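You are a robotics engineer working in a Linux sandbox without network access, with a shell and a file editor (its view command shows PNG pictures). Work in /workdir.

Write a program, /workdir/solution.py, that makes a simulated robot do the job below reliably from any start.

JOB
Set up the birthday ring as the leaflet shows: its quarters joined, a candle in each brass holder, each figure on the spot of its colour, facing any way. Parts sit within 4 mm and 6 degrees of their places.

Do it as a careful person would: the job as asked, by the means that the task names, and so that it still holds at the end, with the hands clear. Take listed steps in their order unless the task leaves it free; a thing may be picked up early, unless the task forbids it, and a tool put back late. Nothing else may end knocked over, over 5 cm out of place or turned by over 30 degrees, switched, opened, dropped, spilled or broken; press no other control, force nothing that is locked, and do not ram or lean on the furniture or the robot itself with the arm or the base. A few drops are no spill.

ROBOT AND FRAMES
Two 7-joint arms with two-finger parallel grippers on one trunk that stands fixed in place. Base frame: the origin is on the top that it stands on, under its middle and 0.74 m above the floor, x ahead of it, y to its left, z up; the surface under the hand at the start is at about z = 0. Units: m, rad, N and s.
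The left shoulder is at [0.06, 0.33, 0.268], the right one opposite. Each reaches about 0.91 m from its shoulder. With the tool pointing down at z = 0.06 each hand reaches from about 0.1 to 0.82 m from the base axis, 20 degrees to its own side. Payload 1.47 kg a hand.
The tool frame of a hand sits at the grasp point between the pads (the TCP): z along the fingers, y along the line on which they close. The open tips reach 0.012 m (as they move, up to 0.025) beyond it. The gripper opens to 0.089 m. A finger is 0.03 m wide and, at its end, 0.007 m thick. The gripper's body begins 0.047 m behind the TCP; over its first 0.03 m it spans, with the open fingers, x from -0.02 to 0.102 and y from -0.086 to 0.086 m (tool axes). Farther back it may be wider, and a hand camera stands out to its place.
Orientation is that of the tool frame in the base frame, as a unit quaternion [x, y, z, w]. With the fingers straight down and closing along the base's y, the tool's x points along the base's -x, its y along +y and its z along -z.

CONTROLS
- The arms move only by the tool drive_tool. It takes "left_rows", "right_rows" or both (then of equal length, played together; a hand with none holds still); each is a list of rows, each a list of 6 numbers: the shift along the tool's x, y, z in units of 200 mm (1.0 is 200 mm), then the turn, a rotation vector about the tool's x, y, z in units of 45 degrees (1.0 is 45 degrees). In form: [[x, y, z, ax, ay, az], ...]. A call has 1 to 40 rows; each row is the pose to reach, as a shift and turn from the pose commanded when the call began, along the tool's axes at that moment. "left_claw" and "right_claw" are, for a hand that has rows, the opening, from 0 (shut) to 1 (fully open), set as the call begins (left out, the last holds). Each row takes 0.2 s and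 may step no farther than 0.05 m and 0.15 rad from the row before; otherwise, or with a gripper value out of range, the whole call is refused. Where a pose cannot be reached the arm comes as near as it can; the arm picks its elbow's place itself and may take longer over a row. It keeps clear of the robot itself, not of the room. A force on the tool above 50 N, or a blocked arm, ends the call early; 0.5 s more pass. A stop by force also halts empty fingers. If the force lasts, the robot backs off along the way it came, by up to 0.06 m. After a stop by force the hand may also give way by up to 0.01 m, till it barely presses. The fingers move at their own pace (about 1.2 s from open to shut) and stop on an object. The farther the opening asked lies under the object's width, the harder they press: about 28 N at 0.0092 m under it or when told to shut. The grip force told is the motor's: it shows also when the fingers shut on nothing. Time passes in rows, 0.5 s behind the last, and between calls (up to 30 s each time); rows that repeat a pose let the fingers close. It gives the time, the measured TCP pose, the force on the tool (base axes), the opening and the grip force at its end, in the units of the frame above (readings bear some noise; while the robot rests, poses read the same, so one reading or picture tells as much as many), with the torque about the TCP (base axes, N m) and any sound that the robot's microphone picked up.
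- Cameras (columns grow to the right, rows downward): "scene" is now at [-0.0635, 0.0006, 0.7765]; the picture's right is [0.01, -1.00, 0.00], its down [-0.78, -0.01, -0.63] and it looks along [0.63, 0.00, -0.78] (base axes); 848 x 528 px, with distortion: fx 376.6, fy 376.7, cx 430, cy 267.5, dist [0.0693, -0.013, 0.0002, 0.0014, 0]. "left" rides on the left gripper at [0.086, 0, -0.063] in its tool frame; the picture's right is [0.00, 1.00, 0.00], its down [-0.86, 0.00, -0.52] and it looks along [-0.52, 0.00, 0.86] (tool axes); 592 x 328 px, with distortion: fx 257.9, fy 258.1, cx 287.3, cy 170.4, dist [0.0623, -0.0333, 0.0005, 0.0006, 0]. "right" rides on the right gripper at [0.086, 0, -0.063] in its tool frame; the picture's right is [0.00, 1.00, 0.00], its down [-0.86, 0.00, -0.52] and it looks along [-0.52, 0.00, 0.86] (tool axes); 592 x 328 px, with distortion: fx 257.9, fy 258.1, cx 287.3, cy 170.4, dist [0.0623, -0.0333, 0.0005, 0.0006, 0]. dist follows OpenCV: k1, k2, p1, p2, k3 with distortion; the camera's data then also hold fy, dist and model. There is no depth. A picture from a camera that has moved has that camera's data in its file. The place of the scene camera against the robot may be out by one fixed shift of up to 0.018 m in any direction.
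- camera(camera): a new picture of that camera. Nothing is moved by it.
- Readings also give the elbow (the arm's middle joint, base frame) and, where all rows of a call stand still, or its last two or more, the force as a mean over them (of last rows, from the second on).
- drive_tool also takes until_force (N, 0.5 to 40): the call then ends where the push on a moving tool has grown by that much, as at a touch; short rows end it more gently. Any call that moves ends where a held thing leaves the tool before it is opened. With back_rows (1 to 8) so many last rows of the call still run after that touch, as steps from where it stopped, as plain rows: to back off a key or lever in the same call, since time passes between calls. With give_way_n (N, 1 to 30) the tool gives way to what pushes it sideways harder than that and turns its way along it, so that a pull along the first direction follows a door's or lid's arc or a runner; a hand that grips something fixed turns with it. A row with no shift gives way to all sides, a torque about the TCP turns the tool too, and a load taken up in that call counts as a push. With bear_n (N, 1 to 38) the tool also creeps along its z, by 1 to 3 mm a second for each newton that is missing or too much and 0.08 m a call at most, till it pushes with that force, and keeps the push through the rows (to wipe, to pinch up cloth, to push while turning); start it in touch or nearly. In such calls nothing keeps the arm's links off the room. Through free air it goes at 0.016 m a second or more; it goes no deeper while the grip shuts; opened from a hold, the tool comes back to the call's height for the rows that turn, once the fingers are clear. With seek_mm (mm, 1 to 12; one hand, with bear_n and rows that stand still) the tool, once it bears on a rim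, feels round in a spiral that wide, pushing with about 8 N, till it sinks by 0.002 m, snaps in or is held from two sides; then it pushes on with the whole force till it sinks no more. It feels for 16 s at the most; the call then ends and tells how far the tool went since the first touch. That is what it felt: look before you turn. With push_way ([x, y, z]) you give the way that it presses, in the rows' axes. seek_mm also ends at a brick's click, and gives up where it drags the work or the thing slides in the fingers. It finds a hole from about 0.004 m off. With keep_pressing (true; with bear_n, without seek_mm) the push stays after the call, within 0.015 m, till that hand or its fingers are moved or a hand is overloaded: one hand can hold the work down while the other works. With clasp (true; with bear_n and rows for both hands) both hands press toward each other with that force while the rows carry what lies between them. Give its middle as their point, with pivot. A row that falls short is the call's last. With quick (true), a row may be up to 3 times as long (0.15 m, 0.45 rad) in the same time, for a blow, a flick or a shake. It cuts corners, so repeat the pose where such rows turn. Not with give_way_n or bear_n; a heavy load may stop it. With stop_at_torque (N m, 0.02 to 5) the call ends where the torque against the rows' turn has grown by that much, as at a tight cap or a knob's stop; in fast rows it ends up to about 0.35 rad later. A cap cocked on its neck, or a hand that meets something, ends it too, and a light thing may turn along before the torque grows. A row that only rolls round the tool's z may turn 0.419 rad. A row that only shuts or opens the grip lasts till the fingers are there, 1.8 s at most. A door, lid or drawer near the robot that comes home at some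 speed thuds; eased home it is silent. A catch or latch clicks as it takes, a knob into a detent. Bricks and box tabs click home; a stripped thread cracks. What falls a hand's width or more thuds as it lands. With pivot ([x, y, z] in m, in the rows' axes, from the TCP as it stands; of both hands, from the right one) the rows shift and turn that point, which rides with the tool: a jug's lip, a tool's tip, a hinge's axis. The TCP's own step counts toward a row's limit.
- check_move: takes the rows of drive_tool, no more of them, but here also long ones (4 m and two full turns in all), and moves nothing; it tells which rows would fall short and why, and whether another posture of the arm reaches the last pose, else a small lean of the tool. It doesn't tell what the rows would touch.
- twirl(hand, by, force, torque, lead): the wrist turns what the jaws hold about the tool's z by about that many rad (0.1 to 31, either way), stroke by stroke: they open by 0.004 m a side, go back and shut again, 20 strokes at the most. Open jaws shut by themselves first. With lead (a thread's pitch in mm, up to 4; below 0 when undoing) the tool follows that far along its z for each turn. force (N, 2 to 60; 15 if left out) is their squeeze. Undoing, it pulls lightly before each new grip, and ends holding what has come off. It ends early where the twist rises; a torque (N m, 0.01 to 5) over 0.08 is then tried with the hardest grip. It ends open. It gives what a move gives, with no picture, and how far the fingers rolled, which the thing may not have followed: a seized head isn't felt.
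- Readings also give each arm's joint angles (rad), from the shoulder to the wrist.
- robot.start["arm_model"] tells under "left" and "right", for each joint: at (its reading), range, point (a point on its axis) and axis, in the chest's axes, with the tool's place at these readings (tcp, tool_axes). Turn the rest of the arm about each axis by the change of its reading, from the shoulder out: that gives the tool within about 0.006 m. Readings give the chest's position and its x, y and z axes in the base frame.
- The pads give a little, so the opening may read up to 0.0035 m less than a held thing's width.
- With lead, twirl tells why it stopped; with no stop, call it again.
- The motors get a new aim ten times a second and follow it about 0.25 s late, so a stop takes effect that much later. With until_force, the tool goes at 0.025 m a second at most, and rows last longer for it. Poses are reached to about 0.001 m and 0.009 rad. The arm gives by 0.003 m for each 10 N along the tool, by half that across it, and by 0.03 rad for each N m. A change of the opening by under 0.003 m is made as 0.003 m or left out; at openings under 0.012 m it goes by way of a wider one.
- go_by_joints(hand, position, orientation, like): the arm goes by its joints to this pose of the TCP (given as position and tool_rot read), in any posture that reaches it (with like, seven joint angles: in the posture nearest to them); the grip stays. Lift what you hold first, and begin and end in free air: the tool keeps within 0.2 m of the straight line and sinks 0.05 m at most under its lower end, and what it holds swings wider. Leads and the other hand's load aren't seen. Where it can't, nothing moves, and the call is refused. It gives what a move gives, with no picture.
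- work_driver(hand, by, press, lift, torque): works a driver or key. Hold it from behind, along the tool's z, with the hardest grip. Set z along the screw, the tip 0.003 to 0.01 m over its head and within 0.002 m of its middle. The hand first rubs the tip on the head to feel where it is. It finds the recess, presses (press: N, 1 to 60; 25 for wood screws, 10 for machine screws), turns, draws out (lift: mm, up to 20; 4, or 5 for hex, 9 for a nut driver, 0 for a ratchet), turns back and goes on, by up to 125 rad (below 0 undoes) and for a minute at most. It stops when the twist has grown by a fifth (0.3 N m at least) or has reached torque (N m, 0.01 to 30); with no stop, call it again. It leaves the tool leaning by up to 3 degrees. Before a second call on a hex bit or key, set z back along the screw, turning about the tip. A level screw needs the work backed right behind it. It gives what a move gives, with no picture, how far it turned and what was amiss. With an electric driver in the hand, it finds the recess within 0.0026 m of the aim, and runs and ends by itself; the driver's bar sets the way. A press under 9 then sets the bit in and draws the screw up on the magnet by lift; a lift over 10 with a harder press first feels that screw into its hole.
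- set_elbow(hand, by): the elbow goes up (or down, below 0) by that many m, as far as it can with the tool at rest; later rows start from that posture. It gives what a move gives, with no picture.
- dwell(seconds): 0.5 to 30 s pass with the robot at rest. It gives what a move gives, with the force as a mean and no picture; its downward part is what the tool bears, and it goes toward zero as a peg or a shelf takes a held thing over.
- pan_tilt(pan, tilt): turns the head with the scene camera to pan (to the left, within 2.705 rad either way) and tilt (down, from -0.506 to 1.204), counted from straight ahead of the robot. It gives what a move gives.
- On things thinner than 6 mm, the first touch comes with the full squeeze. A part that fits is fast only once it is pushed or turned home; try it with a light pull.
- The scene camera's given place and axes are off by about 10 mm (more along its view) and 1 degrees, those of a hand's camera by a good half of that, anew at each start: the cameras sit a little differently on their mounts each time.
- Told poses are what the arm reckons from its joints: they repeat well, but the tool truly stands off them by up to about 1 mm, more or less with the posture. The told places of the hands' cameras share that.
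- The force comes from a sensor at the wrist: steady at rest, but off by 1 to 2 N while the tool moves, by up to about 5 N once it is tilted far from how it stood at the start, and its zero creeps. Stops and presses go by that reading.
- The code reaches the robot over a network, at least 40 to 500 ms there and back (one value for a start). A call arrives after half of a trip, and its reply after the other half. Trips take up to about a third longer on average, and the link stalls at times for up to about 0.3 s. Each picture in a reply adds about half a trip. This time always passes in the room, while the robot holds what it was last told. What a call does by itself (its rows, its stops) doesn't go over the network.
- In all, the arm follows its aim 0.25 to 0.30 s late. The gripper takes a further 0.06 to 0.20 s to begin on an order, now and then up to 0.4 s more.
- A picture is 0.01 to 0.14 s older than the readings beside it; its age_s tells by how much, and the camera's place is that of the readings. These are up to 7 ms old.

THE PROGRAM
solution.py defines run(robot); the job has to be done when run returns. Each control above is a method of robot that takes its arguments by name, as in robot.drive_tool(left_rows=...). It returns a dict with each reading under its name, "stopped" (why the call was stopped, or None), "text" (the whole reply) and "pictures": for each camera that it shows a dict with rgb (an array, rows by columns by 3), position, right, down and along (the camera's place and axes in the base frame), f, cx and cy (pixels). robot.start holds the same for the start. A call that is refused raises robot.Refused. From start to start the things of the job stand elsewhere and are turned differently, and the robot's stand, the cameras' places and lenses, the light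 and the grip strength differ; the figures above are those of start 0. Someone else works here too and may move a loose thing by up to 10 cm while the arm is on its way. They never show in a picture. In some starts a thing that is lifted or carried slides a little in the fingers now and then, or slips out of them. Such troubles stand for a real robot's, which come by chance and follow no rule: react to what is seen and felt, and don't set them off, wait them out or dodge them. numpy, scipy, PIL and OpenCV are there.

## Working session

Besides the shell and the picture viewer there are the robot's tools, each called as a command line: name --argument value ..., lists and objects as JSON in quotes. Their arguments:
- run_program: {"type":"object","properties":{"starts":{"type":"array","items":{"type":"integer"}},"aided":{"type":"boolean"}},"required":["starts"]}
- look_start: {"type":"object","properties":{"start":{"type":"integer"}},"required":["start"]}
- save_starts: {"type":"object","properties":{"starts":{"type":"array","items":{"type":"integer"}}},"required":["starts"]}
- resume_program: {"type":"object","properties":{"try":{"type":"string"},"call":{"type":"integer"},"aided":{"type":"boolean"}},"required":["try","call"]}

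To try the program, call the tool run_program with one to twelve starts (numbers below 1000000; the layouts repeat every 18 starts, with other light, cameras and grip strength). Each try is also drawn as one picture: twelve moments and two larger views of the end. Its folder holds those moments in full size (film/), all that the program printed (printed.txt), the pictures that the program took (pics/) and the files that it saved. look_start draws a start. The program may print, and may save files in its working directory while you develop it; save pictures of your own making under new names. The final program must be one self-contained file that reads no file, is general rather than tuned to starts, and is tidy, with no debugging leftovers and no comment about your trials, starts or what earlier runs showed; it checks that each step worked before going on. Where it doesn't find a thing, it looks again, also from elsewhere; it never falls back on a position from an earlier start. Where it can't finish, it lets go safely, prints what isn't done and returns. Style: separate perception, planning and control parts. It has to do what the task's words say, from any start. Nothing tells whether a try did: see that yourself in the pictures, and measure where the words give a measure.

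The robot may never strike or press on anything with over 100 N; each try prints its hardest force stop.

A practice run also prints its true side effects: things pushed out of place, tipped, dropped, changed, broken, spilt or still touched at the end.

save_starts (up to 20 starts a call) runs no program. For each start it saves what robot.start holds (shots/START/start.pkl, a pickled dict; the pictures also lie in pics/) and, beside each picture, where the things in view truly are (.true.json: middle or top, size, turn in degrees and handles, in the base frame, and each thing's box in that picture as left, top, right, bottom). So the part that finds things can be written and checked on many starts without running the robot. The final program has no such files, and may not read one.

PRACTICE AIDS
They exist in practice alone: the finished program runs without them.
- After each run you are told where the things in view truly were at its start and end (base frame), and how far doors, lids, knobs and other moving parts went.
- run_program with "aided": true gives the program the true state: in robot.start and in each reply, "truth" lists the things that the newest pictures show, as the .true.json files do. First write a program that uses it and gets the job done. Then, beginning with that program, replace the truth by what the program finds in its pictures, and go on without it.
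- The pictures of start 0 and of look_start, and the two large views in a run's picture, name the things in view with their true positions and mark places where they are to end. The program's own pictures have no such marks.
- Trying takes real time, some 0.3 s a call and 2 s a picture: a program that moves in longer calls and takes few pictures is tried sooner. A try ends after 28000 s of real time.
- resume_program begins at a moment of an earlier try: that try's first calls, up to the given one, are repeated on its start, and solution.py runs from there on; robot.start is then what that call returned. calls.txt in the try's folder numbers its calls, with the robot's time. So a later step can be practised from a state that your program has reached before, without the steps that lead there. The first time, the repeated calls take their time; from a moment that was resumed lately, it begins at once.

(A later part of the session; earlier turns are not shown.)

```bash
cd /workdir && cat src/m_handle.py src/n_job.py
```

```text
# =============================================================================
# Control: taking and putting
# =============================================================================

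HOVER = 6 * MM
SUNK = 4 * MM
MOST_SLIDE = 12 * MM


class Handler:
    """Carries out planned moves by sight and by touch."""

    def __init__(self, pilot, planner, scene):
        self.pilot, self.planner, self.scene = pilot, planner, scene

    def take(self, move):
        """Grips a part and lifts it; returns False if a look shows that the plan doesn't fit it."""
        arm, part, grasp, way = move.arm, move.part, move.grasp, move.pick.way
        self.pilot.travel(arm, way[-1], grasp.opening, move.pick.posture)
        try:
            way = self._approach(arm, part, way)
            if way:
                self._grip(arm, part, grasp, way[0])
        finally:
            if not arm.load:
                self._retreat(arm, way or move.pick.way)
        if way and not arm.feel([way[2], way[-1]], force=15):
            raise Mishap(f"the {part.kind} is caught")
        return bool(way)

    def _approach(self, arm, part, way):
        """Goes down to a part with a look from afar and one from near; returns the way, or None if it is off."""
        for level in (self._outlook(arm, way, part.middle), 2):
            if level < len(way) - 1 and not arm.feel([way[level]]):
                raise Mishap(f"something is in the way above the {part.kind}")
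            planned, middle = part.T, part.middle
            self._watch(arm, [part])
            shift, turn = difference(planned, part.T, middle)
            if shift > 3 * MM or turn > 8 * DEG:
                return None
            way = [part.T @ inverse(planned) @ T for T in way]
        return [arm.aim @ inverse(arm.view.tool) @ T for T in way]

    def _grip(self, arm, part, grasp, tool):
        """Feels the fingers down beside a part and closes them on it."""
        if not (arm.feel([shifted(tool, 4 * MM * UP)]) and arm.feel([tool], 2 * MM)):
            if arm.T[2, 3] - tool[2, 3] > 3 * MM:
                raise Mishap(f"the fingers met something beside the {part.kind}")
            arm.go([shifted(arm.aim, 1 * MM * UP)])
        arm.set_gap(0)
        arm.load, arm.grasp, part.placed = part, grasp, False
        if not (-4.5 * MM < arm.gap - grasp.width < 2.5 * MM and self._measure_load(arm, 0)):
            arm.load = None
            arm.set_gap(grasp.opening)
            raise Mishap(f"the fingers did not close on the {part.kind} as they should")

    def put(self, arm, seat, release):
        """Brings the held part into its seat, lets go and looks at the result."""
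        part, way, slack = arm.load, release.way, MOST_SLIDE
        self.pilot.travel(arm, way[-1], posture=release.posture)
        if part.kind in QUARTERS and seat.hosts:
            self._watch(arm, seat.hosts)
        if not arm.feel([shifted(way[0], max(seat.depth + HOVER, 0.015) * UP)]):
            arm.feel([shifted(arm.aim, HOVER * UP)])
        for attempt in range(6):
            tool, way = self._hover(arm, seat, way, slack)
            height = self._lower(arm, seat, tool, attempt)
            if height < SUNK or not seat.depth:
                break
            excess = height - seat.depth
            if 1.8 * MM < abs(excess) < MOST_SLIDE and (attempt == 0 or excess > 0) and part.kind not in QUARTERS:
                arm.grasp = Grasp(inverse(shifted(arm.T @ inverse(arm.grasp.T), -excess * UP)) @ arm.T, arm.grasp.width)
                height, slack = height - excess, 0
            arm.feel([shifted(arm.T, (max(seat.depth - height, 0) + HOVER / 2) * UP)], 5 * MM, 10)
        else:
            raise Mishap(f"the {part.kind} does not go in")
        sunk = arm.T @ inverse(arm.grasp.T)
        part.T, arm.load = shifted(sunk, -height * UP), None
        arm.drive([arm.T], arm.grasp.opening)
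        way = [shifted(T, arm.aim[:3, 3] - way[0][:3, 3]) for T in way]
        self._retreat(arm, way[:self._outlook(arm, way, part.middle) + 1])
        self._watch(arm, [*seat.hosts, part])

    def _hover(self, arm, seat, way, slack):
        """Brings the held part right over its seat; returns the tool's pose in the seat and the way there."""
        part = arm.load
        for _ in range(4):
            if not self._measure_load(arm, slack) and seat.final:
                raise Mishap(f"the {part.kind} does not sit in the fingers as it should")
            self._compare(arm, seat.hosts)
            tool = (seat.T if part.kind in QUARTERS else aligned(part.T, seat.T)) @ arm.grasp.T
            shift, turn = difference(way[0], tool, way[0][:3, 3])
            if shift > 5 * MM or turn > 5 * DEG:
                way = self.planner.way_into(arm, tool)
                if not way:
                    raise Mishap(f"the {part.kind} has shifted too far in the fingers")
            above = shifted(arm.aim @ inverse(arm.view.tool) @ tool, (seat.depth + HOVER / 2) * UP)
            near = np.linalg.norm((above - arm.aim)[:2, 3]) < 4 * MM and difference(above, arm.aim, UP)[1] < 4 * DEG
            if not arm.feel([shifted(above, (0 if near else HOVER / 2) * UP)], 5 * MM):
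                arm.feel([shifted(arm.aim, HOVER / 2 * UP)])
            if near:
                return tool, way
        raise Mishap(f"the {part.kind} could not be brought over its place")

    @staticmethod
    def _lower(arm, seat, tool, attempt):
        """Lowers the held part as far as it goes; returns how far above its seat it then is."""
        def height():
            return arm.T[2, 3] - tool[2, 3]

        if seat.depth and arm.load.kind not in QUARTERS:
            arm.press(20, give_way_n=1)
        else:
            arm.feel([shifted(arm.aim, -(height() + 8 * MM) * UP)], 2.5 * MM)
        if seat.depth and height() > seat.depth - 4 * MM and attempt % 2:
            arm.press(2, seek_mm=4)
        if SUNK < height() < seat.depth - 4 * MM:
            arm.press(15, give_way_n=1)
        return height()

    def set_down(self, arm):
        """Frees the hand of its load: at a free spot if it can, otherwise where it is."""
        arm.feel([shifted(arm.aim, 0.03 * UP)], force=10)
        plan = self.planner.plan_rest(arm)
        if plan:
            try:
                self.put(arm, *plan)
            except Mishap:
                pass
        if arm.load:
            part = arm.load
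            arm.feel([pose(np.r_[arm.aim[:2, 3], 0.025], arm.aim[:3, :3])], 5 * MM)
            part.T, arm.load = arm.T @ inverse(arm.grasp.T), None
            part.forget()
            arm.set_gap(arm.grasp.opening)
            arm.feel([shifted(arm.aim, 0.08 * UP)])

    @staticmethod
    def _outlook(arm, way, point):
        """The last pose of a way from which the camera has a point well in its picture."""
        return max([index for index in range(3, len(way)) if arm.view.would_frame(way[index], point)]
                   or [len(way) - 1])

    @staticmethod
    def _retreat(arm, way):
        arm.feel([T for T in (way[2], way[-1]) if T[2, 3] > arm.aim[2, 3]] or [way[-1]], force=10)

    def _measure_load(self, arm, slack):
        """Looks at how the held part sits in the fingers; returns whether that could be made out."""
        part, view = arm.load, arm.look()
        held = fit_held(view, part.shape, inverse(arm.grasp.T), slack, self.scene.known([part]))
        if held is not None:
            arm.grasp, part.T = Grasp(inverse(held), arm.grasp.width), view.tool @ held
        return held is not None

    def _watch(self, arm, parts):
        arm.look()
        self._compare(arm, parts)

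    def _compare(self, arm, parts):
        """Measures these parts in the hand's last picture, and checks that the others are still there."""
        for part in self.scene.update([arm.view], parts, arm.load):
            if part in parts or not arm.load:
                raise Mishap(f"the {part.kind} is not where it was")


# =============================================================================
# The job
# =============================================================================

STEPS = (("blue",), ("red", "green"), ("yellow",), ("holder",), ("star", "boat", "tree", "lighthouse"),
         ("house", "four", "heart", "fish"), ("candle",))
# How far a part may be off its seat, sideways, upwards and by its turn: to count as
# sitting in it at all, and to be left as it is.
SEATED = (6 * MM, 5 * MM, 12 * DEG)
NEAT = {"quarter": (2 * MM, 3.5 * MM, 1.2 * DEG), "peg": (4 * MM, 3.5 * MM, 6 * DEG)}
MOST_TRIES, MOST_INSPECTIONS = 9, 12


class Job:
    """Works through the leaflet's steps, always from what the cameras last showed."""

    def __init__(self, robot):
        self.scene = Scene()
        self.pilot = Pilot(robot, self.scene)
        self.lookout = Lookout(self.pilot, self.scene)
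        self.planner = Planner(self.scene, self.pilot.arms)
        self.handler = Handler(self.pilot, self.planner, self.scene)
        self.tries = dict.fromkeys(self.scene.parts, 0)
        self.redone = dict.fromkeys(self.scene.parts, 0)
        self.missing, self.inspections = set(), 0

    def build(self):
        self.lookout.first_survey()
        self.take_stock()
        while self.inspections < MOST_INSPECTIONS:
            move = self.choose_move()
            if not move:
                self.inspect()
                move = self.choose_move()
                if not move:
                    break
            settled = [part for part in self.scene.parts if part.placed and part is not move.part]
            self.attempt(move)
            self.take_stock([move.part] if move.part.kind in QUARTERS else [])
            if not all(part.placed for part in settled):
                self.inspect()

    def inspect(self):
        """Looks at the whole ring and takes stock of it afresh."""
        self.inspections, self.missing = self.inspections + 1, set()
        self.lookout.inspect(self.planner.site)
        self.take_stock(self.scene.parts)

    def attempt(self, move):
        """Carries out a move and clears up after a mishap."""
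        self.tries[move.part] += 1
        try:
            if self.handler.take(move):
                self.handler.put(move.arm, move.seat, move.release)
        except Mishap as mishap:
            print(f"Trouble: {mishap}.")
            self.planner.failed_picks.append(move.pick.way[0])
            point = move.arm.aim[:3, 3] * (1, 1, 0)
            self.free_hand(move.arm)
            if not set(self.scene.lost()) - self.missing:
                self.lookout.search_near(point)

    def free_hand(self, arm):
        try:
            if arm.load:
                self.handler.set_down(arm)
        except Mishap as mishap:
            print(f"Trouble: {mishap}.")

    def find_lost(self):
        """Searches for lost things: where they were last seen, then everywhere."""
        for wide in (False, True, False, True):
            lost = [thing for thing in self.scene.lost() if thing not in self.missing]
            if lost and wide:
                self.lookout.search_everywhere()
            for thing in [] if wide else lost:
                if thing.T is None and thing.last_seen is not None:
                    self.lookout.search_near(thing.last_seen * (1, 1, 0))
        self.missing = set(self.scene.lost())

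    def take_stock(self, doubted=()):
        """Works out which parts are in their places; the doubted ones have to sit neatly."""
        self.find_lost()
        scene, planner = self.scene, self.planner
        for part in scene.parts:
            part.placed = False
        blue = scene.of_kind("blue")[0]
        if planner.site is None or (blue.T is not None and not planner.adopt_site(blue)):
            planner.choose_site()
        for part in (part for step in STEPS for part in scene.parts if part.kind in step and part.T is not None):
            seats = seats_for(scene, part, planner.site)
            misfits = [np.abs(seat.misfit(part)) for seat in seats]
            part.placed = any((misfit < SEATED).all() for misfit in misfits)
            if part.placed and part in doubted and self.redone[part] < 2 and not scene.riders(part):
                neat = NEAT["quarter" if part.kind in QUARTERS else "peg"]
                part.placed = part is blue or any((misfit < neat).all() for misfit in misfits)
                self.redone[part] += not part.placed
            if not part.placed:
                scene.settle(part)
            elif part.kind == "holder":
                # Brass is hard to tell from wax and yellow wood, so the hole tells a holder's pose best.
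                part.T = seats[np.argmin([misfit[0] for misfit in misfits])].T

    def choose_move(self):
        """The next move: lying parts are stood up while there is room, then come the leaflet's steps."""
        open_parts = [part for part in self.scene.parts
                      if part.T is not None and not part.placed and self.tries[part] < MOST_TRIES]
        if not any(part.placed for part in self.scene.parts):
            lying = [part for part in open_parts if not part.upright]
            move = self.cheapest(lying, self.planner.set_aside)
            if move:
                return move
        for step in STEPS:
            move = self.cheapest([part for part in open_parts if part.kind in step], self.planner.next_move)
            if move:
                return move
        return None

    def cheapest(self, parts, plan):
        """The cheapest of the parts' moves or, if something is in its way, the move that clears that."""
        moves = []
        for move in filter(None, map(plan, parts)):
            moves.append(move)
            if move.cost < 3:
                break
        for move in sorted(moves, key=lambda move: move.cost):
            keep_off = []
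            while move and move.blockers and len(keep_off) < 4:
                blocker = move.blockers[0]
                keep_off.append(move.low_points)
                move = self.tries[blocker] < MOST_TRIES and self.planner.set_aside(blocker, np.concatenate(keep_off))
            if move and not move.blockers:
                return move
        return None

    def finish(self):
        """Frees the hands, takes them clear and tells what isn't done."""
        for arm in self.pilot.arms:
            self.free_hand(arm)
            try:
                self.pilot.park(arm)
            except Mishap as mishap:
                print(f"Trouble: {mishap}.")
        undone = [part.kind + (" quarter" if part.kind in QUARTERS else "")
                  for part in self.scene.parts if not part.placed]
        print("Not in place: " + ", ".join(undone) + "." if undone else "The birthday ring is set up.")


def run(robot):
    job = Job(robot)
    try:
        job.build()
    except (Mishap, robot.Refused) as reason:
        print(f"Cannot go on: {reason}.")
    job.finish()
```

```bash
cd /workdir && cat src/h_space.py src/g_grasp.py
```

```text
# =============================================================================
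# Planning: free space
# =============================================================================

LEAST_GAP = 1.5 * MM
FOREARM_ROOM, ELBOW_ROOM = 0.068, 0.013
BLOCKER_COST = 8


class Surroundings:
    """Distances from a moving shape to the things of a scene."""

    def __init__(self, scene, without=()):
        self.table = scene.furniture["table"]
        things = scene.things(without)
        self.fixed = [(thing, inverse(thing.T)) for thing in things if thing.kind in FURNITURE]
        self.parts = [thing for thing in things if thing.kind not in FURNITURE]
        self.points = [apply(part.T, part.shape.probes) for part in self.parts]
        self.middles = np.array([part.middle for part in self.parts]).reshape(-1, 3)
        self.radii = np.array([part.shape.radius for part in self.parts])

    def measure(self, shape, T, gaps, far=0.02, only_loose=False):
        """Lowers each thing's entry in gaps to its distance from the shape."""
        local, found = inverse(T), {}
        near = shape.solid_distances(apply(local, self.middles)).min(1) < self.radii + far
        for index in np.flatnonzero(near):
            if not (only_loose and self.parts[index].placed):
                found[self.parts[index]] = shape.distance(apply(local, self.points[index]), far)
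        if not only_loose:
            points = apply(T, shape.probes)
            found[self.table] = points[:, 2].min()
            for thing, own in self.fixed:
                found[thing] = thing.shape.distance(apply(own, points), far)
        for thing, gap in found.items():
            gaps[thing] = min(gap, gaps.get(thing, far))
        return gaps

    def measure_arm(self, kinematics, joints, gaps):
        """Lowers the furniture's entries in gaps to their distances from an arm's links."""
        upper_arm, forearm = kinematics.links(joints)
        for thing, own in self.fixed:
            gap = thing.shape.box_distance(apply(own, forearm)) - FOREARM_ROOM
            if thing.kind == "leaflet":
                edges = apply(inverse(upper_arm) @ thing.T, thing.shape.probes)
                gap = min(gap, upper_arm_shape().distance(edges) - kinematics.margin)
            gaps[thing] = min(gap, gaps.get(thing, gap))
        return gaps

    def elbow_room(self, kinematics, joints):
        """How far an arm's links are from the furniture; far below nil if the joints are strained."""
        if joints is None or not kinematics.at_ease(joints, 0.2):
            return -1
        return min(self.measure_arm(kinematics, joints, {}).values())

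    def posture(self, kinematics, T):
        """The joints for a pose, with the elbow swung aside if the furniture is near; None if there are none."""
        plain = kinematics.posture(T)
        if plain is None or self.elbow_room(kinematics, plain) >= ELBOW_ROOM:
            return plain
        rolled = [kinematics.rolled(T, plain, plain[2] + roll) for roll in (0, -0.3, 0.3, -0.6, 0.6, -0.9, 0.9)]
        return max(rolled, key=lambda joints: min(self.elbow_room(kinematics, joints), ELBOW_ROOM) // MM)


def crowding(gaps, wish):
    """The cost of coming nearer to things than wished, and the loose parts that would be hit."""
    cost, blockers = 0, []
    for thing, gap in gaps.items():
        if gap >= LEAST_GAP:
            cost += (0.3 if thing.kind == "table" else 2) * max(0, 1 - gap / wish) ** 2
        elif thing.kind in FURNITURE or thing.placed:
            return np.inf, []
        else:
            cost += BLOCKER_COST * (1.5 if thing.kind == "candle" else 1)
            blockers.append(thing)
    return cost, blockers


def elbow_cost(room):
    """The cost of bringing an arm's links near the furniture, which rises steeply as their shape is only roughly known."""
    return 7 * max(0, 1 - room / ELBOW_ROOM) ** 2 if room > LEAST_GAP else np.inf


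@dataclass
class Access:
    """Tool poses from where a part is taken or released out into the open, and the arm's joints there."""
    way: list
    posture: np.ndarray
    cost: float
    blockers: list


def find_access(around, kinematics, tool, grasp, shape, budget=np.inf):
    """The cheapest way into a tool pose and out again, with the part or without; None if too dear."""
    def measure(T, gaps, lifted):
        around.measure(grasp.hand, T, gaps)
        if lifted:
            near = around.measure(shape, T @ inverse(grasp.T), {})
            gaps.update({thing: min(gap + 3 * MM, gaps.get(thing, 1)) for thing, gap in near.items()})
        return crowding(gaps, 8 * MM)[0] < budget

    first, gaps = [shifted(tool, rise * UP) for rise in (0, 0.012, 0.024)], {}
    if not measure(tool, gaps, False):
        return None
    joints = around.posture(kinematics, tool)
    if joints is None:
        return None
    room = around.elbow_room(kinematics, joints)
    if not (elbow_cost(room) < budget and measure(first[1], gaps, False) and measure(first[2], gaps, True)):
        return None
    home = polar(-0.3, kinematics.heading(tool[:3, 3]))
    best = None
    for extra, direction in ((0, UP), (0.1, unit(UP - tool[:3, 2])), (0.2, unit(UP + home)), (0.2, -tool[:3, 2])):
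        if best and best.cost <= crowding(gaps, 8 * MM)[0] + elbow_cost(room) + extra:
            break
        way, along = first + [shifted(first[-1], direction * 0.018 * k) for k in (1, 2, 3, 4)], dict(gaps)
        top = kinematics.solve(way[-1], joints)
        extra += elbow_cost(min(room, around.elbow_room(kinematics, top)))
        if extra < budget and all(measure(T, along, True) for T in way[3:]):
            cost, blockers = crowding(along, 8 * MM)
            if cost + extra < (best.cost if best else budget):
                best = Access(way, top, cost + extra, blockers)
    return best


def find_route(around, kinematics, start, end, carried):
    """Postures that lead from one to another clear of the scene, with the joints moving evenly; or None.

    carried lists the shapes that move along, each with its pose in the tool frame.
    """
    def measure(joints, gaps):
        tool = kinematics.forward(joints)[0]
        for shape, local in carried:
            around.measure(shape, tool @ local, gaps)
        return around.measure_arm(kinematics, joints, gaps)

    def raised(joints, height):
        """The posture with the arm tipped back at the shoulder till the tool is about so high."""
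        tool = kinematics.forward(joints)[0][:3, 3]
        return joints - np.eye(7)[1] * max(0, height - tool[2]) / np.linalg.norm(tool - kinematics.shoulder)

    def cost_of(corners):
        gaps = {}
        for first, last in zip([start] + corners, corners):
            for joints in kinematics.between(first, last, 0.025):
                measure(joints, gaps)
            cost, blockers = crowding(gaps, 18 * MM)
            if blockers or cost >= best[0]:
                return np.inf
        return cost

    hub = (start[0] + end[0]) / 2, 0.15, 0, 1.75, 0, 1.25
    detours = [[]] + [[raised(start, height), raised(end, height)] for height in (0.16, 0.2, 0.25, 0.3)]
    for height in (0.2, 0, 0.3):
        turning = [np.r_[hub, joints[6]] for joints in (start, end)]
        detours.append([raised(start, height), *turning, raised(end, height)])
    best = np.inf, None
    for index, corners in enumerate(detours):
        if best[0] <= 0.15 * (index + 1):
            break
        best = min(best, (cost_of(corners + [end]) + 0.15 * index, corners + [end]), key=lambda pair: pair[0])
    return best[1]


def find_viewpoints(around, kinematics, view, point, count):
    """Tool poses from which a camera, of which a view is given, sees a point from several sides."""
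    heading, found = kinematics.heading(point), []
    for roll in np.arange(-140, 141, 20) * DEG:
        for height, back in ((0.15, 0), (0.19, 0), (0.16, 0.05), (0.2, 0.09), (0.2, -0.07), (0.26, 0.15)):
            T = pose(np.r_[point[:2], height] - polar(back, heading), tool_axes(heading + roll))
            joints = around.posture(kinematics, T) if view.would_frame(T, point) else None
            if (elbow_cost(around.elbow_room(kinematics, joints)) < 1
                    and min(around.measure(hand_shape(89), T, {}).values()) > 0.015):
                found.append(T)
                break
    picks = np.unique((np.arange(count) + 0.5) * len(found) // count) if found else []
    return [found[int(index)] for index in picks]


class Floor:
    """A map of the level places on the table and on the quarters' board, and of the room round them."""
    CELL = 4 * MM

    def __init__(self, scene, without=(), keep_off=NOWHERE):
        self.corner = WORK_AREA[0, :2] - 0.02
        size = np.int32((WORK_AREA[1, :2] + 0.02 - self.corner) / self.CELL)
        self.level = np.full(size, -1, np.float32)
        levels = {"table": 0, "quarter board": BOARD_HEIGHT}
        for thing in sorted([scene.furniture["table"], *scene.things(without)],
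                            key=lambda thing: levels.get(thing.kind, 1)):
            for corners in thing.shape.solid_corners:
                cells = (apply(thing.T, corners)[:, 1::-1] - self.corner[::-1]) / self.CELL
                cv2.fillConvexPoly(self.level, cv2.convexHull(np.int32(cells)), levels.get(thing.kind, -1))
        self.level[self.cells(keep_off)] = self.level[[0, -1]] = self.level[:, [0, -1]] = -1
        self.room = sum(ndimage.distance_transform_edt(self.level == np.float32(level))
                        for level in levels.values()) * self.CELL

    def cells(self, points):
        index = np.clip(np.int32((points[..., :2] - self.corner) / self.CELL), 0, np.array(self.level.shape) - 1)
        return index[..., 0], index[..., 1]

    def spots(self, shape, attitude, yaws):
        """Resting poses of a shape all over the level places, and the room round each."""
        places = np.argwhere(self.room[::5, ::5] > 0.02) * 5 * self.CELL + self.corner
        turns = np.array([rot_z(yaw) @ attitude for yaw in yaws])
        outline = shape.probes[::1 + len(shape.probes) // 60] - shape.middle
        room = self.room[self.cells(places[:, None, None] + (outline @ turns.transpose(0, 2, 1))[..., :2])]
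        poses = np.tile(np.eye(4), (len(places), len(turns), 1, 1))
        poses[..., :3, :3] = turns
        poses[..., :2, 3] = places[:, None] - (turns @ shape.middle)[:, :2]
        poses[..., 2, 3] = self.level[self.cells(places)][:, None] - (shape.corners @ attitude[2]).min()
        return poses.reshape(-1, 4, 4), room.min(2).ravel()


# =============================================================================
# Planning: grasps
# =============================================================================

FINGER_PLAY = 5 * MM


@dataclass(eq=False)
class Grasp:
    """The tool's pose in a part's frame, the width between the pads and how poor a hold it is."""
    T: np.ndarray
    width: float
    cost: float = 0

    @property
    def opening(self):
        return self.width + 2 * FINGER_PLAY

    @property
    def hand(self):
        return hand_shape(round(self.opening / MM))


def pinches_of(kind):
    """Ways to pinch a part: the point, the line of closing, the greatest width and a cost."""
    x, y, _ = np.eye(3)
    if kind in QUARTERS:
        return [(polar(RING_MIDDLE, degrees * DEG) + 10 * MM * UP, polar(1, degrees * DEG), 0.053,
                 abs(degrees) / 15) for degrees in (0, -10, 10, -20, 20, -30, 30)]
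    if kind == "holder":
        return [(22.5 * MM * UP, y, 0.023, 0)]
    if kind == "candle":
        return [(height * MM * UP, y, 0.014, cost) for height, cost in ((55, 0), (72, 0.5), (38, 0.5))]
    corners = shape_of(kind).corners
    widest = corners[np.abs(corners[:, 0]) > np.abs(corners[:, 0]).max() - 0.7 * MM, 2].mean()
    return [(44 * MM * UP, y, FIGURE_THICKNESS + 2 * MM, 0), (max(widest, 27 * MM) * UP, x, 0.05, 1.5)]


@lru_cache(maxsize=None)
def grasps_of(kind):
    """All grasps of a kind of part, and their poses as one array."""
    shape, grasps = shape_of(kind), []
    pitches = range(-40, 41, 10) if kind in QUARTERS else range(-150, 151, 10)
    depths = ({6: 0, 3.5: 0.6, -1.5: 2} if kind in QUARTERS else {6: 0, 3.5: 0.6} if kind == "holder"
              else {13: 0, 7: 0.3, 3.5: 0.8})
    for (point, line, most, cost), pitch, depth, aside in itertools.product(
            pinches_of(kind), pitches, depths, (0, -10, 10)):
        ahead = rotation(line * pitch * DEG) @ -UP
        axes = np.c_[np.cross(line, ahead), line, ahead]
        local = (shape.edge_points - point) @ axes + np.array([aside, 0, -depth]) * MM
        between = local[(np.abs(local[:, 0]) < PAD_HALF_WIDTH) & (np.abs(local[:, 2] + 0.0195) < 0.0195), 1]
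        if len(between) == 0 or np.ptp(between) > most or (aside and kind in QUARTERS):
            continue
        width, middle = np.ptp(between), (between.min() + between.max()) / 2
        origin = point + axes @ (-aside * MM, middle, depth * MM - fingertip_reach(width))
        for flip in (0, np.pi) if shape.sidedness else (0,):
            grasp = Grasp(pose(origin, axes @ rot_z(flip)), width, cost + depths[depth] + 0.06 * abs(aside))
            if grasp.hand.distance(apply(inverse(grasp.T), shape.probes)) > 2 * MM:
                grasps += [Grasp(pose(axes=rot_z(spin * DEG)) @ grasp.T, width, grasp.cost)
                           for spin in range(0, 1 if shape.sidedness else 360, 15)]
    return grasps, np.array([grasp.T for grasp in grasps])


def levelled(part):
    """The part's pose, spun about its axis so that the pads of a lying part are equally high."""
    if part.upright:
        return part.T
    spin = np.arctan2(part.T[2, 1], part.T[2, 0])
    if part.shape.sidedness:
        spin = wrap(2 * spin + np.pi) / 2
        spin *= abs(spin) < 10 * DEG
    return part.T @ pose(axes=rot_z(spin))


def lean_costs(tools):
    """What it costs to hold the tool in each of these poses; infinite where it leans too far."""
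    lean = np.arccos(np.clip(-tools[:, 2, 2], -1, 1)) / (30 * DEG)
    return np.where((lean < 2.2) & (np.abs(tools[:, 2, 1]) < 0.35), 0.4 * lean + 0.4 * lean ** 2, np.inf)
```

```bash
cd /workdir && cat src/i_plan.py; cat rec.py; cat sm.py
```

```text
# =============================================================================
# Planning: where the parts go and how they get there
# =============================================================================

REGRASP_COST, FAILURE_COST = 1.5, 1.0


@dataclass(eq=False)
class Seat:
    """A place for a part: its pose, in its hosts' frames if it has any, and how deep it sinks in."""
    fits: list
    depth: float = 0
    final: bool = False
    cost: float = 0

    @property
    def hosts(self):
        return [host for host, _ in self.fits if host]

    @property
    def T(self):
        poses = [host.T @ local if host else local for host, local in self.fits]
        if len(poses) == 1:
            return pose(poses[0][:3, 3], rot_z(yaw_of(poses[0]))) if self.final else poses[0]
        own, wanted = self._joints(poses)
        axes = rot_z(np.arctan2(*np.subtract(*wanted)[1::-1]) - np.arctan2(*np.subtract(*own)[1::-1]))
        return pose(wanted.mean(0) - axes @ own.mean(0), axes)

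    def _joints(self, poses):
        """A quarter's joints with its hosts: in its own frame, and where the hosts want them."""
        own = np.array([polar(RING_MIDDLE, -yaw_of(local) / 2) for _, local in self.fits])
        return own, np.array([apply(T, joint) for T, joint in zip(poses, own)])

    def misfit(self, part):
        """How far a part is off this seat: sideways, upwards and by its turn."""
        own, wanted = np.zeros((1, 3)), self.T[None, :3, 3]
        turn = tilt_of(part.T)
        if part.kind in QUARTERS:
            if self.hosts:
                own, wanted = self._joints([host.T @ local for host, local in self.fits])
            turn = max(turn, abs(wrap(yaw_of(part.T) - yaw_of(self.T))))
        off = apply(part.T, own) - wanted
        return np.linalg.norm(off[:, :2], axis=1).max(), off[:, 2].max(), turn


def seats_for(scene, part, site):
    """The places in the ring that are ready to take a part."""
    placed = [other for other in scene.parts if other.placed and other is not part]
    if part.kind in QUARTERS:
        turns = [(host, wrap(QUARTERS[part.kind][0] - QUARTERS[host.kind][0]))
                 for host in placed if host.kind in QUARTERS]
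        fits = [(host, pose(axes=rot_z(turn))) for host, turn in turns if abs(turn) < 2]
        if fits:
            return [Seat(fits, RING_HEIGHT, True)]
        return [Seat([(None, site)], 0, True)] if part.kind == "blue" else []
    if part.kind == "candle":
        seats = [Seat([(host, pose(HOLES["holder"][0]))], HOLDER_HEIGHT - CANDLE_SEAT, True)
                 for host in placed if host.kind == "holder"]
    else:
        seats = [Seat([(host, pose(hole))], PEG_LENGTH, True) for host in placed if host.kind in QUARTERS
                 for hole, spot in zip(HOLES[host.kind], (*QUARTERS[host.kind][1:], None))
                 if spot == FIGURES.get(part.kind)]
    return [seat for seat in seats if not any(
        other.kind == part.kind and np.linalg.norm(other.T[:3, 3] - seat.T[:3, 3]) < 0.02 for other in placed)]


@dataclass
class Move:
    """A planned pick and place."""
    part: Part
    arm: "Arm"
    grasp: Grasp
    pick: Access
    seat: Seat
    release: Access
    cost: float

    @property
    def blockers(self):
        return self.pick.blockers + self.release.blockers

    @property
    def low_points(self):
        """Points of the part and of the hand where they pass so low that other parts could be in the way."""
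        probes = np.concatenate([self.grasp.hand.probes, apply(inverse(self.grasp.T), self.part.shape.probes)])
        points = np.concatenate([apply(T, probes) for T in self.pick.way + self.release.way])
        return points[points[:, 2] < 0.115]


class Planner:
    """Chooses the ring's site and, for each part, the arm, the grasp and the next place."""

    def __init__(self, scene, arms):
        self.scene, self.arms, self.site = scene, arms, None
        self.failed_picks = []

    def choose_site(self):
        """Sets the ring's pose: clear of the furniture, in reach of both arms, with little to move."""
        scene = self.scene
        floor = Floor(scene, scene.parts)
        cells = np.argwhere((floor.room > RING_OUTER - 0.02) & (floor.level == 0))
        places = np.c_[(cells + 0.5) * floor.CELL + floor.corner, np.zeros(len(cells))]
        rim = np.array([polar(RING_OUTER, degrees * DEG) + 5 * MM * UP for degrees in range(0, 360, 5)])
        costs = np.zeros(len(places))
        for name, wish in (("peg board", 0.02), ("quarter board", 0.015), ("leaflet", 0.05)):
            thing = scene.furniture[name]
            if thing.T is not None:
                gaps = np.array([thing.shape.distance(apply(inverse(thing.T), rim + place), wish) for place in places])
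                costs += 3 * (1 - gaps / wish) ** 2 + 30 * (gaps < 2 * MM)
        for arm in self.arms:
            reach = np.linalg.norm((places - arm.kinematics.shoulder)[:, :2], axis=1) + RING_MIDDLE
            costs += (np.maximum(reach - 0.64, 0) / 0.04) ** 2
        chosen = []
        for index in np.argsort(costs):
            if len(chosen) < 10 and all(np.linalg.norm(places[index] - places[k]) > 0.011 for k in chosen):
                chosen.append(index)
        sites = [(costs[index] + self._site_cost(shifted(spin, places[index])), shifted(spin, places[index]))
                 for index in chosen for spin in SPINS]
        self.site = min(sites, key=lambda pair: pair[0])[1] if sites else None

    def adopt_site(self, blue):
        """Takes the blue quarter's pose as the site if it lies there or is joined; returns whether it did."""
        own = pose(blue.T[:3, 3] * (1, 1, 0), rot_z(yaw_of(blue.T)))
        shift, turn = difference(self.site, blue.T, blue.middle)
        joined = any(part.T is not None and difference(own @ pose(axes=rot_z(QUARTERS[part.kind][0])),
                                                       part.T, part.middle)[0] < 8 * MM
                     for part in self.scene.parts if part.kind in ("red", "green"))
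        if joined or (shift < 6 * MM and turn < 3 * DEG):
            self.site = own
        return self.site is own

    def _site_cost(self, site):
        cost, gone, in_way = 0, [], set()
        for kind, (turn, *_) in QUARTERS.items():
            gone += self.scene.of_kind(kind)
            around, T = Surroundings(self.scene, gone), site @ pose(axes=rot_z(turn))
            grasp = min(grasps_of(kind)[0], key=lambda grasp: grasp.cost + grasp.T[2, 2])
            gaps = around.measure(shape_of(kind), T, {}, only_loose=True)
            around.measure(hand_shape(round(grasp.opening / MM), True), T @ grasp.T, gaps)
            in_way |= {thing for thing, gap in gaps.items() if gap < 3 * MM and thing.kind not in FURNITURE}
            cost += min(3, crowding({thing: gap for thing, gap in gaps.items() if thing not in in_way}, 8 * MM)[0])
        return cost + sum(3 if thing.kind in QUARTERS else 1.5 * thing.upright for thing in in_way)

    def best_move(self, part, seats, budget=np.inf):
        """The cheapest way to take a part to one of the seats in one grasp; None if there is none."""
        around, (grasps, local) = Surroundings(self.scene, [part]), grasps_of(part.kind)
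        tools, best = levelled(part) @ local, None
        if not seats:
            return None
        at_end = lean_costs(seats[0].T @ local)
        base = np.array([grasp.cost for grasp in grasps]) + lean_costs(tools)
        base[tools[:, 2, 3] + 0.023 * tools[:, 2, 2] - 0.0135 * np.abs(tools[:, 2, 0]) < 1 * MM] = np.inf
        for failed in self.failed_picks:
            base += FAILURE_COST * (np.abs((tools - failed) * (1, 1, 1, 20)).max((1, 2)) < 0.4)
        costs = np.array([base + arm_costs(arm, tools) for arm in self.arms])
        floor, crowded = min(seat.cost for seat in seats), {}
        for flat in np.argsort(costs + at_end, axis=None):
            which, index = np.unravel_index(flat, costs.shape)
            arm, grasp, spent = self.arms[which], grasps[index], costs[which, index]
            limit = best.cost - 0.6 if best else budget
            if not spent + at_end[index] + floor < limit:
                break
            left = limit - spent
            pick = find_access(around, arm.kinematics, tools[index], grasp, part.shape, left - at_end[index] - floor)
            found = pick and self.best_release(around, arm, part, grasp, seats, left - pick.cost, crowded)
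            if found:
                seat, release, cost = found
                best = Move(part, arm, grasp, pick, seat, release, spent + pick.cost + cost)
        return best

    def best_release(self, around, arm, part, grasp, seats, budget=np.inf, crowded=None):
        """The cheapest seat for a held part: the seat, the way to it and their cost; or None."""
        crowded = {} if crowded is None else crowded
        spins = SPINS if part.kind not in QUARTERS and tilt_of(seats[0].T) < 0.1 else SPINS[:1]
        tools = np.concatenate([seat.T @ spins @ grasp.T for seat in seats])
        costs = np.repeat([seat.cost for seat in seats], len(spins)) + lean_costs(tools) + arm_costs(arm, tools)
        best = None
        for index in np.argsort(costs)[:400]:
            seat = seats[index // len(spins)]
            limit = best[2] - 0.3 if best else budget
            if costs[index] >= limit:
                break
            left = limit - costs[index]
            if seat not in crowded:
                crowded[seat] = crowding(around.measure(part.shape, seat.T, {}, only_loose=True), 4 * MM)
            extra, blockers = crowded[seat]
            release = find_access(around, arm.kinematics, tools[index], grasp, part.shape, left - extra)
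            if release:
                release.blockers += blockers
                extra += hiding_cost(around, tools[index], seat)
                if release.cost + extra < left:
                    best = seat, release, costs[index] + release.cost + extra
        return best

    def resting_seats(self, part, attitude, yaws, keep_off=NOWHERE, count=16):
        """Roomy level spots for a part in an attitude, clear of the given points and of the ring's site."""
        poses, room = Floor(self.scene, [part], keep_off).spots(part.shape, attitude, yaws)
        middles = poses[:, :3, :3] @ part.shape.middle + poses[:, :3, 3]
        standing = tilt_of(pose(axes=attitude)) < 0.1
        wish = 0.025 if part.kind in QUARTERS else 0.05 if standing else 0.07
        costs = 2 * np.maximum(0, 1 - room / wish) ** 2 + np.where(room < 8 * MM, np.inf, 0)
        costs += np.linalg.norm(middles - part.middle, axis=1) + np.maximum(0.38 - middles[:, 0], 0) * 25
        left_reach, right_reach = (np.linalg.norm((middles - arm.kinematics.shoulder)[:, :2], axis=1)
                                   for arm in self.arms)
        costs += (np.maximum(np.minimum(left_reach, right_reach) - 0.62, 0) / 0.06) ** 2
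        if standing:
            outline = part.shape.probes[::1 + len(part.shape.probes) // 60]
            points = outline @ poses[:, :3, :3].transpose(0, 2, 1) + poses[:, None, :3, 3] - self.site[:3, 3]
            costs += 4 * (np.linalg.norm(points[..., :2], axis=2).min(1) < RING_OUTER + 0.02)
            costs += 3 * (part.kind == "candle")
        chosen = []
        for index in np.argsort(costs)[:3000]:
            apart = np.linalg.norm(middles[chosen] - middles[index], axis=1) > 0.05
            if np.isfinite(costs[index]) and len(chosen) < count and (
                    apart | (np.abs(poses[chosen, :3, :3] - poses[index, :3, :3]).max((1, 2)) > 0.3)).all():
                chosen.append(index)
        return [Seat([(None, poses[index])], cost=costs[index]) for index in chosen]

    def standing_seats(self, part, keep_off=NOWHERE, count=16):
        """Free places where a part can stand; a candle is safest in a hole of the peg board."""
        if part.kind in QUARTERS:
            yaws = yaw_of(part.T) + np.arange(12) * 30 * DEG
            return self.resting_seats(part, np.eye(3), yaws, keep_off, 2 * count)
        seats, board = self.resting_seats(part, np.eye(3), [0], keep_off, count), self.scene.furniture["peg board"]
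        if part.kind == "candle" and board.T is not None:
            taken = np.concatenate([keep_off, *(apply(other.T, other.shape.probes) for other in self.scene.parts
                                                if other.T is not None and other is not part)])
            for hole in HOLES["peg board"]:
                room = np.linalg.norm((taken - apply(board.T, hole))[:, :2], axis=1).min(initial=1)
                if room > 0.025:
                    seats.append(Seat([(board, pose(hole))], PEG_LENGTH, cost=0.05 / room))
        return sorted(seats, key=lambda seat: seat.cost)

    def set_aside(self, part, keep_off=NOWHERE):
        """The next move on a part's way to stand upright at a free place, or None."""
        best = self.best_move(part, self.standing_seats(part, keep_off), np.inf if part.upright else 12)
        if part.upright or part.kind in QUARTERS or (best and best.cost < 8):
            return best
        attitude = lying_attitude(part.kind, levelled(part))
        stops = [seat for yaw in np.arange(8) * 45 * DEG for seat in self.resting_seats(part, attitude, [yaw], count=4)]
        return self.by_way_of(part, stops, lambda: self.standing_seats(part, keep_off), best) or best

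    def by_way_of(self, part, stops, goals, rival):
        """A move to that stop from which a part gets to its goals best; None if the rival move is better."""
        origin, scored = part.T, []
        for stop in stops:
            part.T = stop.T
            after = self.best_move(part, goals(), min([14] + [other.cost + 0.5 for other in scored]))
            part.T = origin
            if after:
                scored.append(Seat(stop.fits, stop.depth, cost=after.cost + stop.cost / 3))
        return self.best_move(part, scored, rival.cost - REGRASP_COST if rival else np.inf)

    def way_into(self, arm, tool):
        """A free way for an arm and its load into a tool pose, or None."""
        access = find_access(Surroundings(self.scene, [arm.load]), arm.kinematics, tool, arm.grasp, arm.load.shape)
        return access.way if access and not access.blockers else None

    def plan_rest(self, arm):
        """A free spot for what an arm holds, standing or else lying, and the way to it; or None."""
        part = arm.load
        part.T = arm.aim @ inverse(arm.grasp.T)
        around, choices = Surroundings(self.scene, [part]), [self.standing_seats(part, count=30)]
        if part.kind not in QUARTERS:
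            yaws = np.arange(8) * 45 * DEG
            choices.append(self.resting_seats(part, lying_attitude(part.kind, part.T), yaws, count=30))
        for seats in filter(None, choices):
            found = self.best_release(around, arm, part, arm.grasp, seats, BLOCKER_COST + 2)
            if found and not found[1].blockers:
                return found[:2]
        return None

    def next_move(self, part):
        """The next move on a part's way into the ring: there at once, or first upright or to a better place."""
        seats = seats_for(self.scene, part, self.site)
        if not seats:
            return None
        if not part.upright:
            return self.set_aside(part) or self.best_move(part, seats)
        direct = self.best_move(part, seats)
        if direct and (part.kind not in QUARTERS or direct.cost < 5):
            return direct
        stops = self.standing_seats(part, apply(part.T, part.shape.probes), 6)
        return self.by_way_of(part, stops, lambda: seats, direct) or direct


def lying_attitude(kind, T):
    """How a part lies on a level place, with that side up which is the upper one in a pose."""
    if kind in FIGURES:
        return rot_x(np.copysign(95 * DEG, T[2, 1]))
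    return rot_y(-(77 if kind == "holder" else 90) * DEG) @ rot_z(-np.arctan2(T[2, 1], T[2, 0]))


def arm_costs(arm, tools):
    """Small costs for rolling the wrist far and for changing arms; infinite where it can't reach."""
    away = tools[:, :3, 3] - arm.kinematics.shoulder
    wrist = np.linalg.norm(away - 0.25 * tools[:, :3, 2], axis=1)
    azimuth = np.arctan2(tools[:, 0, 1], -tools[:, 1, 1])
    roll = np.abs(wrap(azimuth - np.arctan2(away[:, 1], away[:, 0])))
    return np.where(wrist < 0.73, 0.12 * roll + 0.4 * arm.parked + np.maximum(wrist - 0.66, 0) * 15, np.inf)


def hiding_cost(around, tool, seat):
    """A cost if another part would stand between the hand's camera and the mouth of a seat."""
    mouth = seat.T[:3, 3] + seat.depth * UP
    sight = np.linspace(mouth, apply(shifted(tool, 0.03 * UP), CAMERA_PLACE), 30)[3:]
    return 0.7 * any(part.kind not in QUARTERS and part not in seat.hosts
                     and part.shape.distance(apply(inverse(part.T), sight)) < 4 * MM for part in around.parts)


# ---- development instrumentation ----
import time as _time, pickle as _pickle, traceback as _tb
np.set_printoptions(precision=4, suppress=True, linewidth=200)
_STATE = None
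def _strip(r): return dict(r, pictures={c: {k: v for k, v in p.items() if k != 'rgb'} for c, p in r.get('pictures', {}).items()})
def _snap(job):
    sc = job.scene
    return dict(call=len(_R.log) - 1, start=_strip(_R.start), site=job.planner.site, things=[(t.T, t.placed) for t in (*sc.furniture.values(), *sc.parts)],
                arms=[(a.parked, a.told_aim, a.camera.correction, a.camera.offset, a.camera.gain, a.camera.mount) for a in job.pilot.arms])
def _restore(job):
    sc = job.scene; job.planner.site = _STATE['site']
    for t, row in zip((*sc.furniture.values(), *sc.parts), _STATE['things']): t.T, t.placed = row
    for a, row in zip(job.pilot.arms, _STATE['arms']):
        a.parked, a.told_aim, a.camera.correction, a.camera.offset, a.camera.gain, m = row; a.camera.mounts = [m] * 30; a.look()
class Recorder:
    def __init__(s, robot):
        s.robot, s.start, s.Refused, s.snaps, s.first = robot, robot.start, robot.Refused, [], 0
        if _STATE:
            s.start = dict(_STATE['start'], **robot.dwell(seconds=0.5)); s.first = _STATE['call'] + 1
        s.log = [None] * s.first + [('start', {}, _strip(s.start))]
    def __getattr__(s, name):
        def call(**kw):
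            try:
                r = getattr(s.robot, name)(**kw)
            except s.Refused as e:
                s.log.append((name, kw, str(e))); _p('    !! refused', name, str(e)[:300]); raise
            s.log.append((name, kw, _strip(r)))
            t = r.get('text', '')
            if name != 'camera':
                odd = [l for l in t.split('\n') if not l.startswith(('time', 'left', 'right', 'chest', 'head')) and 'as much as was asked' not in l and 'since the first touch' not in l]
                if odd: _p('    !!', ' | '.join(odd)[:400])
            return r
        return call
    def save(s):
        _pickle.dump(s.log, open('rec.pkl', 'wb')); _pickle.dump(s.snaps, open('snaps.pkl', 'wb'))
_R = None
_LOG = open('log.txt', 'w')
import builtins as _b
def print(*a): _b.print(*a); _b.print(*a, file=_LOG, flush=True)
def _p(*a): _b.print(f'[{len(_R.log) - 1}]', *a, file=_LOG, flush=True)
def _d(T):
    az, le = azimuth_and_lean(T); return f'{T[:3,3].round(3)} az{az/DEG:.0f} lean{np.linalg.norm(le)/DEG:.0f}'
def _m(v): return '(' + ' '.join(f'{x:.1f}' for x in v) + ')'
def _delta(A, B, p):
    D = B @ inverse(A); return _m((apply(D, p) - p) * 1000) + _m(rotation_vector(D[:3, :3]) / DEG)
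def _wrap(owner, name):
    def deco(f):
        old = owner[name] if isinstance(owner, dict) else getattr(owner, name)
        static = not isinstance(owner, dict) and isinstance(owner.__dict__[name], staticmethod)
        new = lambda *a, **k: f(old, *a, **k)
        if isinstance(owner, dict): owner[name] = new
        else: setattr(owner, name, staticmethod(new) if static else new)
    return deco
@_wrap(Job, 'build')
def _(old, job):
    if _STATE: job.lookout.first_survey = lambda: _restore(job)
    old(job)
@_wrap(Job, 'attempt')
def _(old, job, m):
    _R.snaps.append(_snap(job))
    a = m.arm; e = a.read('elbow') - a.kinematics.shoulder; h = a.kinematics.heading(a.T[:3, 3])
    _p(f'MOVE {m.part.kind} {a.side[0]} c{m.cost:.1f} (g{m.grasp.cost:.1f} p{m.pick.cost:.1f} r{m.release.cost:.1f}) w{m.grasp.width*1000:.0f} {_d(m.pick.way[0])} -> {_d(m.release.way[0])}', 'FINAL' if m.seat.final else f'tilt{tilt_of(m.seat.T)/DEG:.0f}', f't={max(x.reading["time_s"] for x in job.pilot.arms):.0f}')
    old(job, m)
    if m.seat.final and m.part.T is not None and all(h.T is not None for h in m.seat.hosts): _p('    misfit', _m(np.array(m.seat.misfit(m.part)) * (1000, 1000, 1 / DEG)))
@_wrap(Scene, 'refit')
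def _(old, sc, part, views, wanted):
    T, mid = part.T, part.middle; old(sc, part, views, wanted)
    if part.T is None: _p('    refit', part.kind, 'LOST')
    elif part.T is T: wanted and _p('    refit', part.kind, 'unseen')
    elif wanted or difference(T, part.T, mid)[0] > 0.002: _p('    refit', part.kind, _delta(T, part.T, mid), f'{agreement(views, part.shape, part.T, sc.known([part])):.2f}')
@_wrap(Scene, 'update')
def _(old, sc, *a):
    g = old(sc, *a)
    if g: _p('    gone', [(p.kind, p.last_seen.round(3)) for p in g])
    return g
@_wrap(Arm, 'sweep')
def _(old, a, postures, end):
    n, t = len(_R.log), a.reading['time_s']; r = old(a, postures, end); e = np.abs(a.joints - postures[-1]).max()
    _p(f'    sweep {a.side[0]} {len(postures)}/{len(_R.log) - n} {a.reading["time_s"] - t:.1f}s', a.joints.round(2), _delta(end, a.T, end[:3, 3]), f'!! joints off {e:.2f}' * int(e > 0.15))
    return r
@_wrap(Pilot, '_draw_back')
def _(old, a, gap):
    _p('    !! draw back', a.side, _d(a.T)); old(a, gap)
@_wrap(Arm, 'press')
def _(old, a, rows, **k):
    T = a.T; old(a, rows, **k); _p('    press', *k, _m((a.T - T)[:3, 3] @ np.c_[T[:3, 0], T[:3, 1], UP] * 1000), f'{difference(T, a.T, UP)[1]/DEG:.1f}deg F{_m(a.read("ft_force"))}')
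@_wrap(Job, 'inspect')
def _(old, job):
    _p('INSPECT'); old(job); sc = job.scene
    _p('    ring', ' '.join(p.kind[:4] + _m(min((np.array(s.misfit(p)) * (1000, 1000, 1 / DEG) for s in seats_for(sc, p, job.planner.site)), key=lambda m: m[0], default=())) for p in sc.parts if p.T is not None and p.placed))
@_wrap(Scene, 'find')
def _(old, sc, views, *a):
    things = sc.lost(); t = _time.time(); old(sc, views, *a)
    _p(f'FIND {len(views)} views {_time.time()-t:.0f}s', ' '.join(f'{p.kind}:{p.score:.2f}' + (f'@{p.middle.round(3)}/{tilt_of(p.T)/DEG:.0f}' if p.T is not None and len(things) < 8 else '') for p in things if p.score < 0.72 or len(things) < 8))
@_wrap(globals(), 'fit_held')
def _(old, view, shape, held, trust, occ):
    r = old(view, shape, held, trust, occ)
    _p('    held', None if r is None else _delta(held, r, np.array([0, 0, .018])) + f' {agreement([view], shape, view.tool @ r, occ):.2f}')
    return r
@_wrap(Handler, '_lower')
def _(old, arm, seat, tool, attempt):
    h = old(arm, seat, tool, attempt)
    _p(f'    lower {h*1000:.1f} of {seat.depth*1000:.0f} gap {arm.gap} off', _m((arm.T - tool)[:3, 3] @ tool[:3, :2] * 1000))
    return h
@_wrap(Arm, 'look')
def _(old, arm):
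    v = old(arm); v.index = len(_R.log) - 1; v.aim = arm.aim; _VIEWS.append(v.index); return v
_VIEWS = []
_run = run
def run(robot):
    global _R
    _R = Recorder(robot); t = _time.time()
    try: _run(_R)
    except Exception: print(_tb.format_exc())
    finally:
        print(f'{len(_R.log)} calls, {len(_VIEWS)} pictures, {_time.time()-t:.0f}s real, cpu {_time.process_time():.0f}s')
        if not getattr(type(robot), 'replay', False): _R.save()
"""python sm.py RUNPREFIX... : condensed logs"""
import sys,glob,re,os
for d in sorted(x for a in sys.argv[1:] for x in glob.glob(f'/workdir/runs/{a}*')):
    print('==',os.path.basename(d)); f=d+'/log.txt' if os.path.exists(d+'/log.txt') else d+'/printed.txt'; last=''; move=''; seen=set()
    for l in open(f):
        l=re.sub(r'  +',' ',l.rstrip()).replace('[ ','[').replace(' ]',']')
        if 'MOVE' in l:
            move=l
            if 'FINAL' not in l or re.search(r'lean[3-9]\d',l): print(l); move=''
            continue
        if '!!' in l:
            l=re.sub(r'(\| )?hardest press of base.*','',l) if 'hardest' in seen else l
            if 'hardest' in l: seen.add('hardest')
            if l.rstrip().endswith('!!') or ('a touch' in l and 'leant' not in l and '-v' not in sys.argv): continue
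        m=re.search(r'lower (\S+) of (\d+)',l)
        if any(k in l for k in('Trouble','!!','FIND','gone','LOST','INSPECT','None','Not in','Cannot','Traceback','Error','calls,','seek')) or (m and (float(m[1])>4 or float(m[1])<-3)):
            if move: print(move); move=''
            print('   ',l[:230])
```

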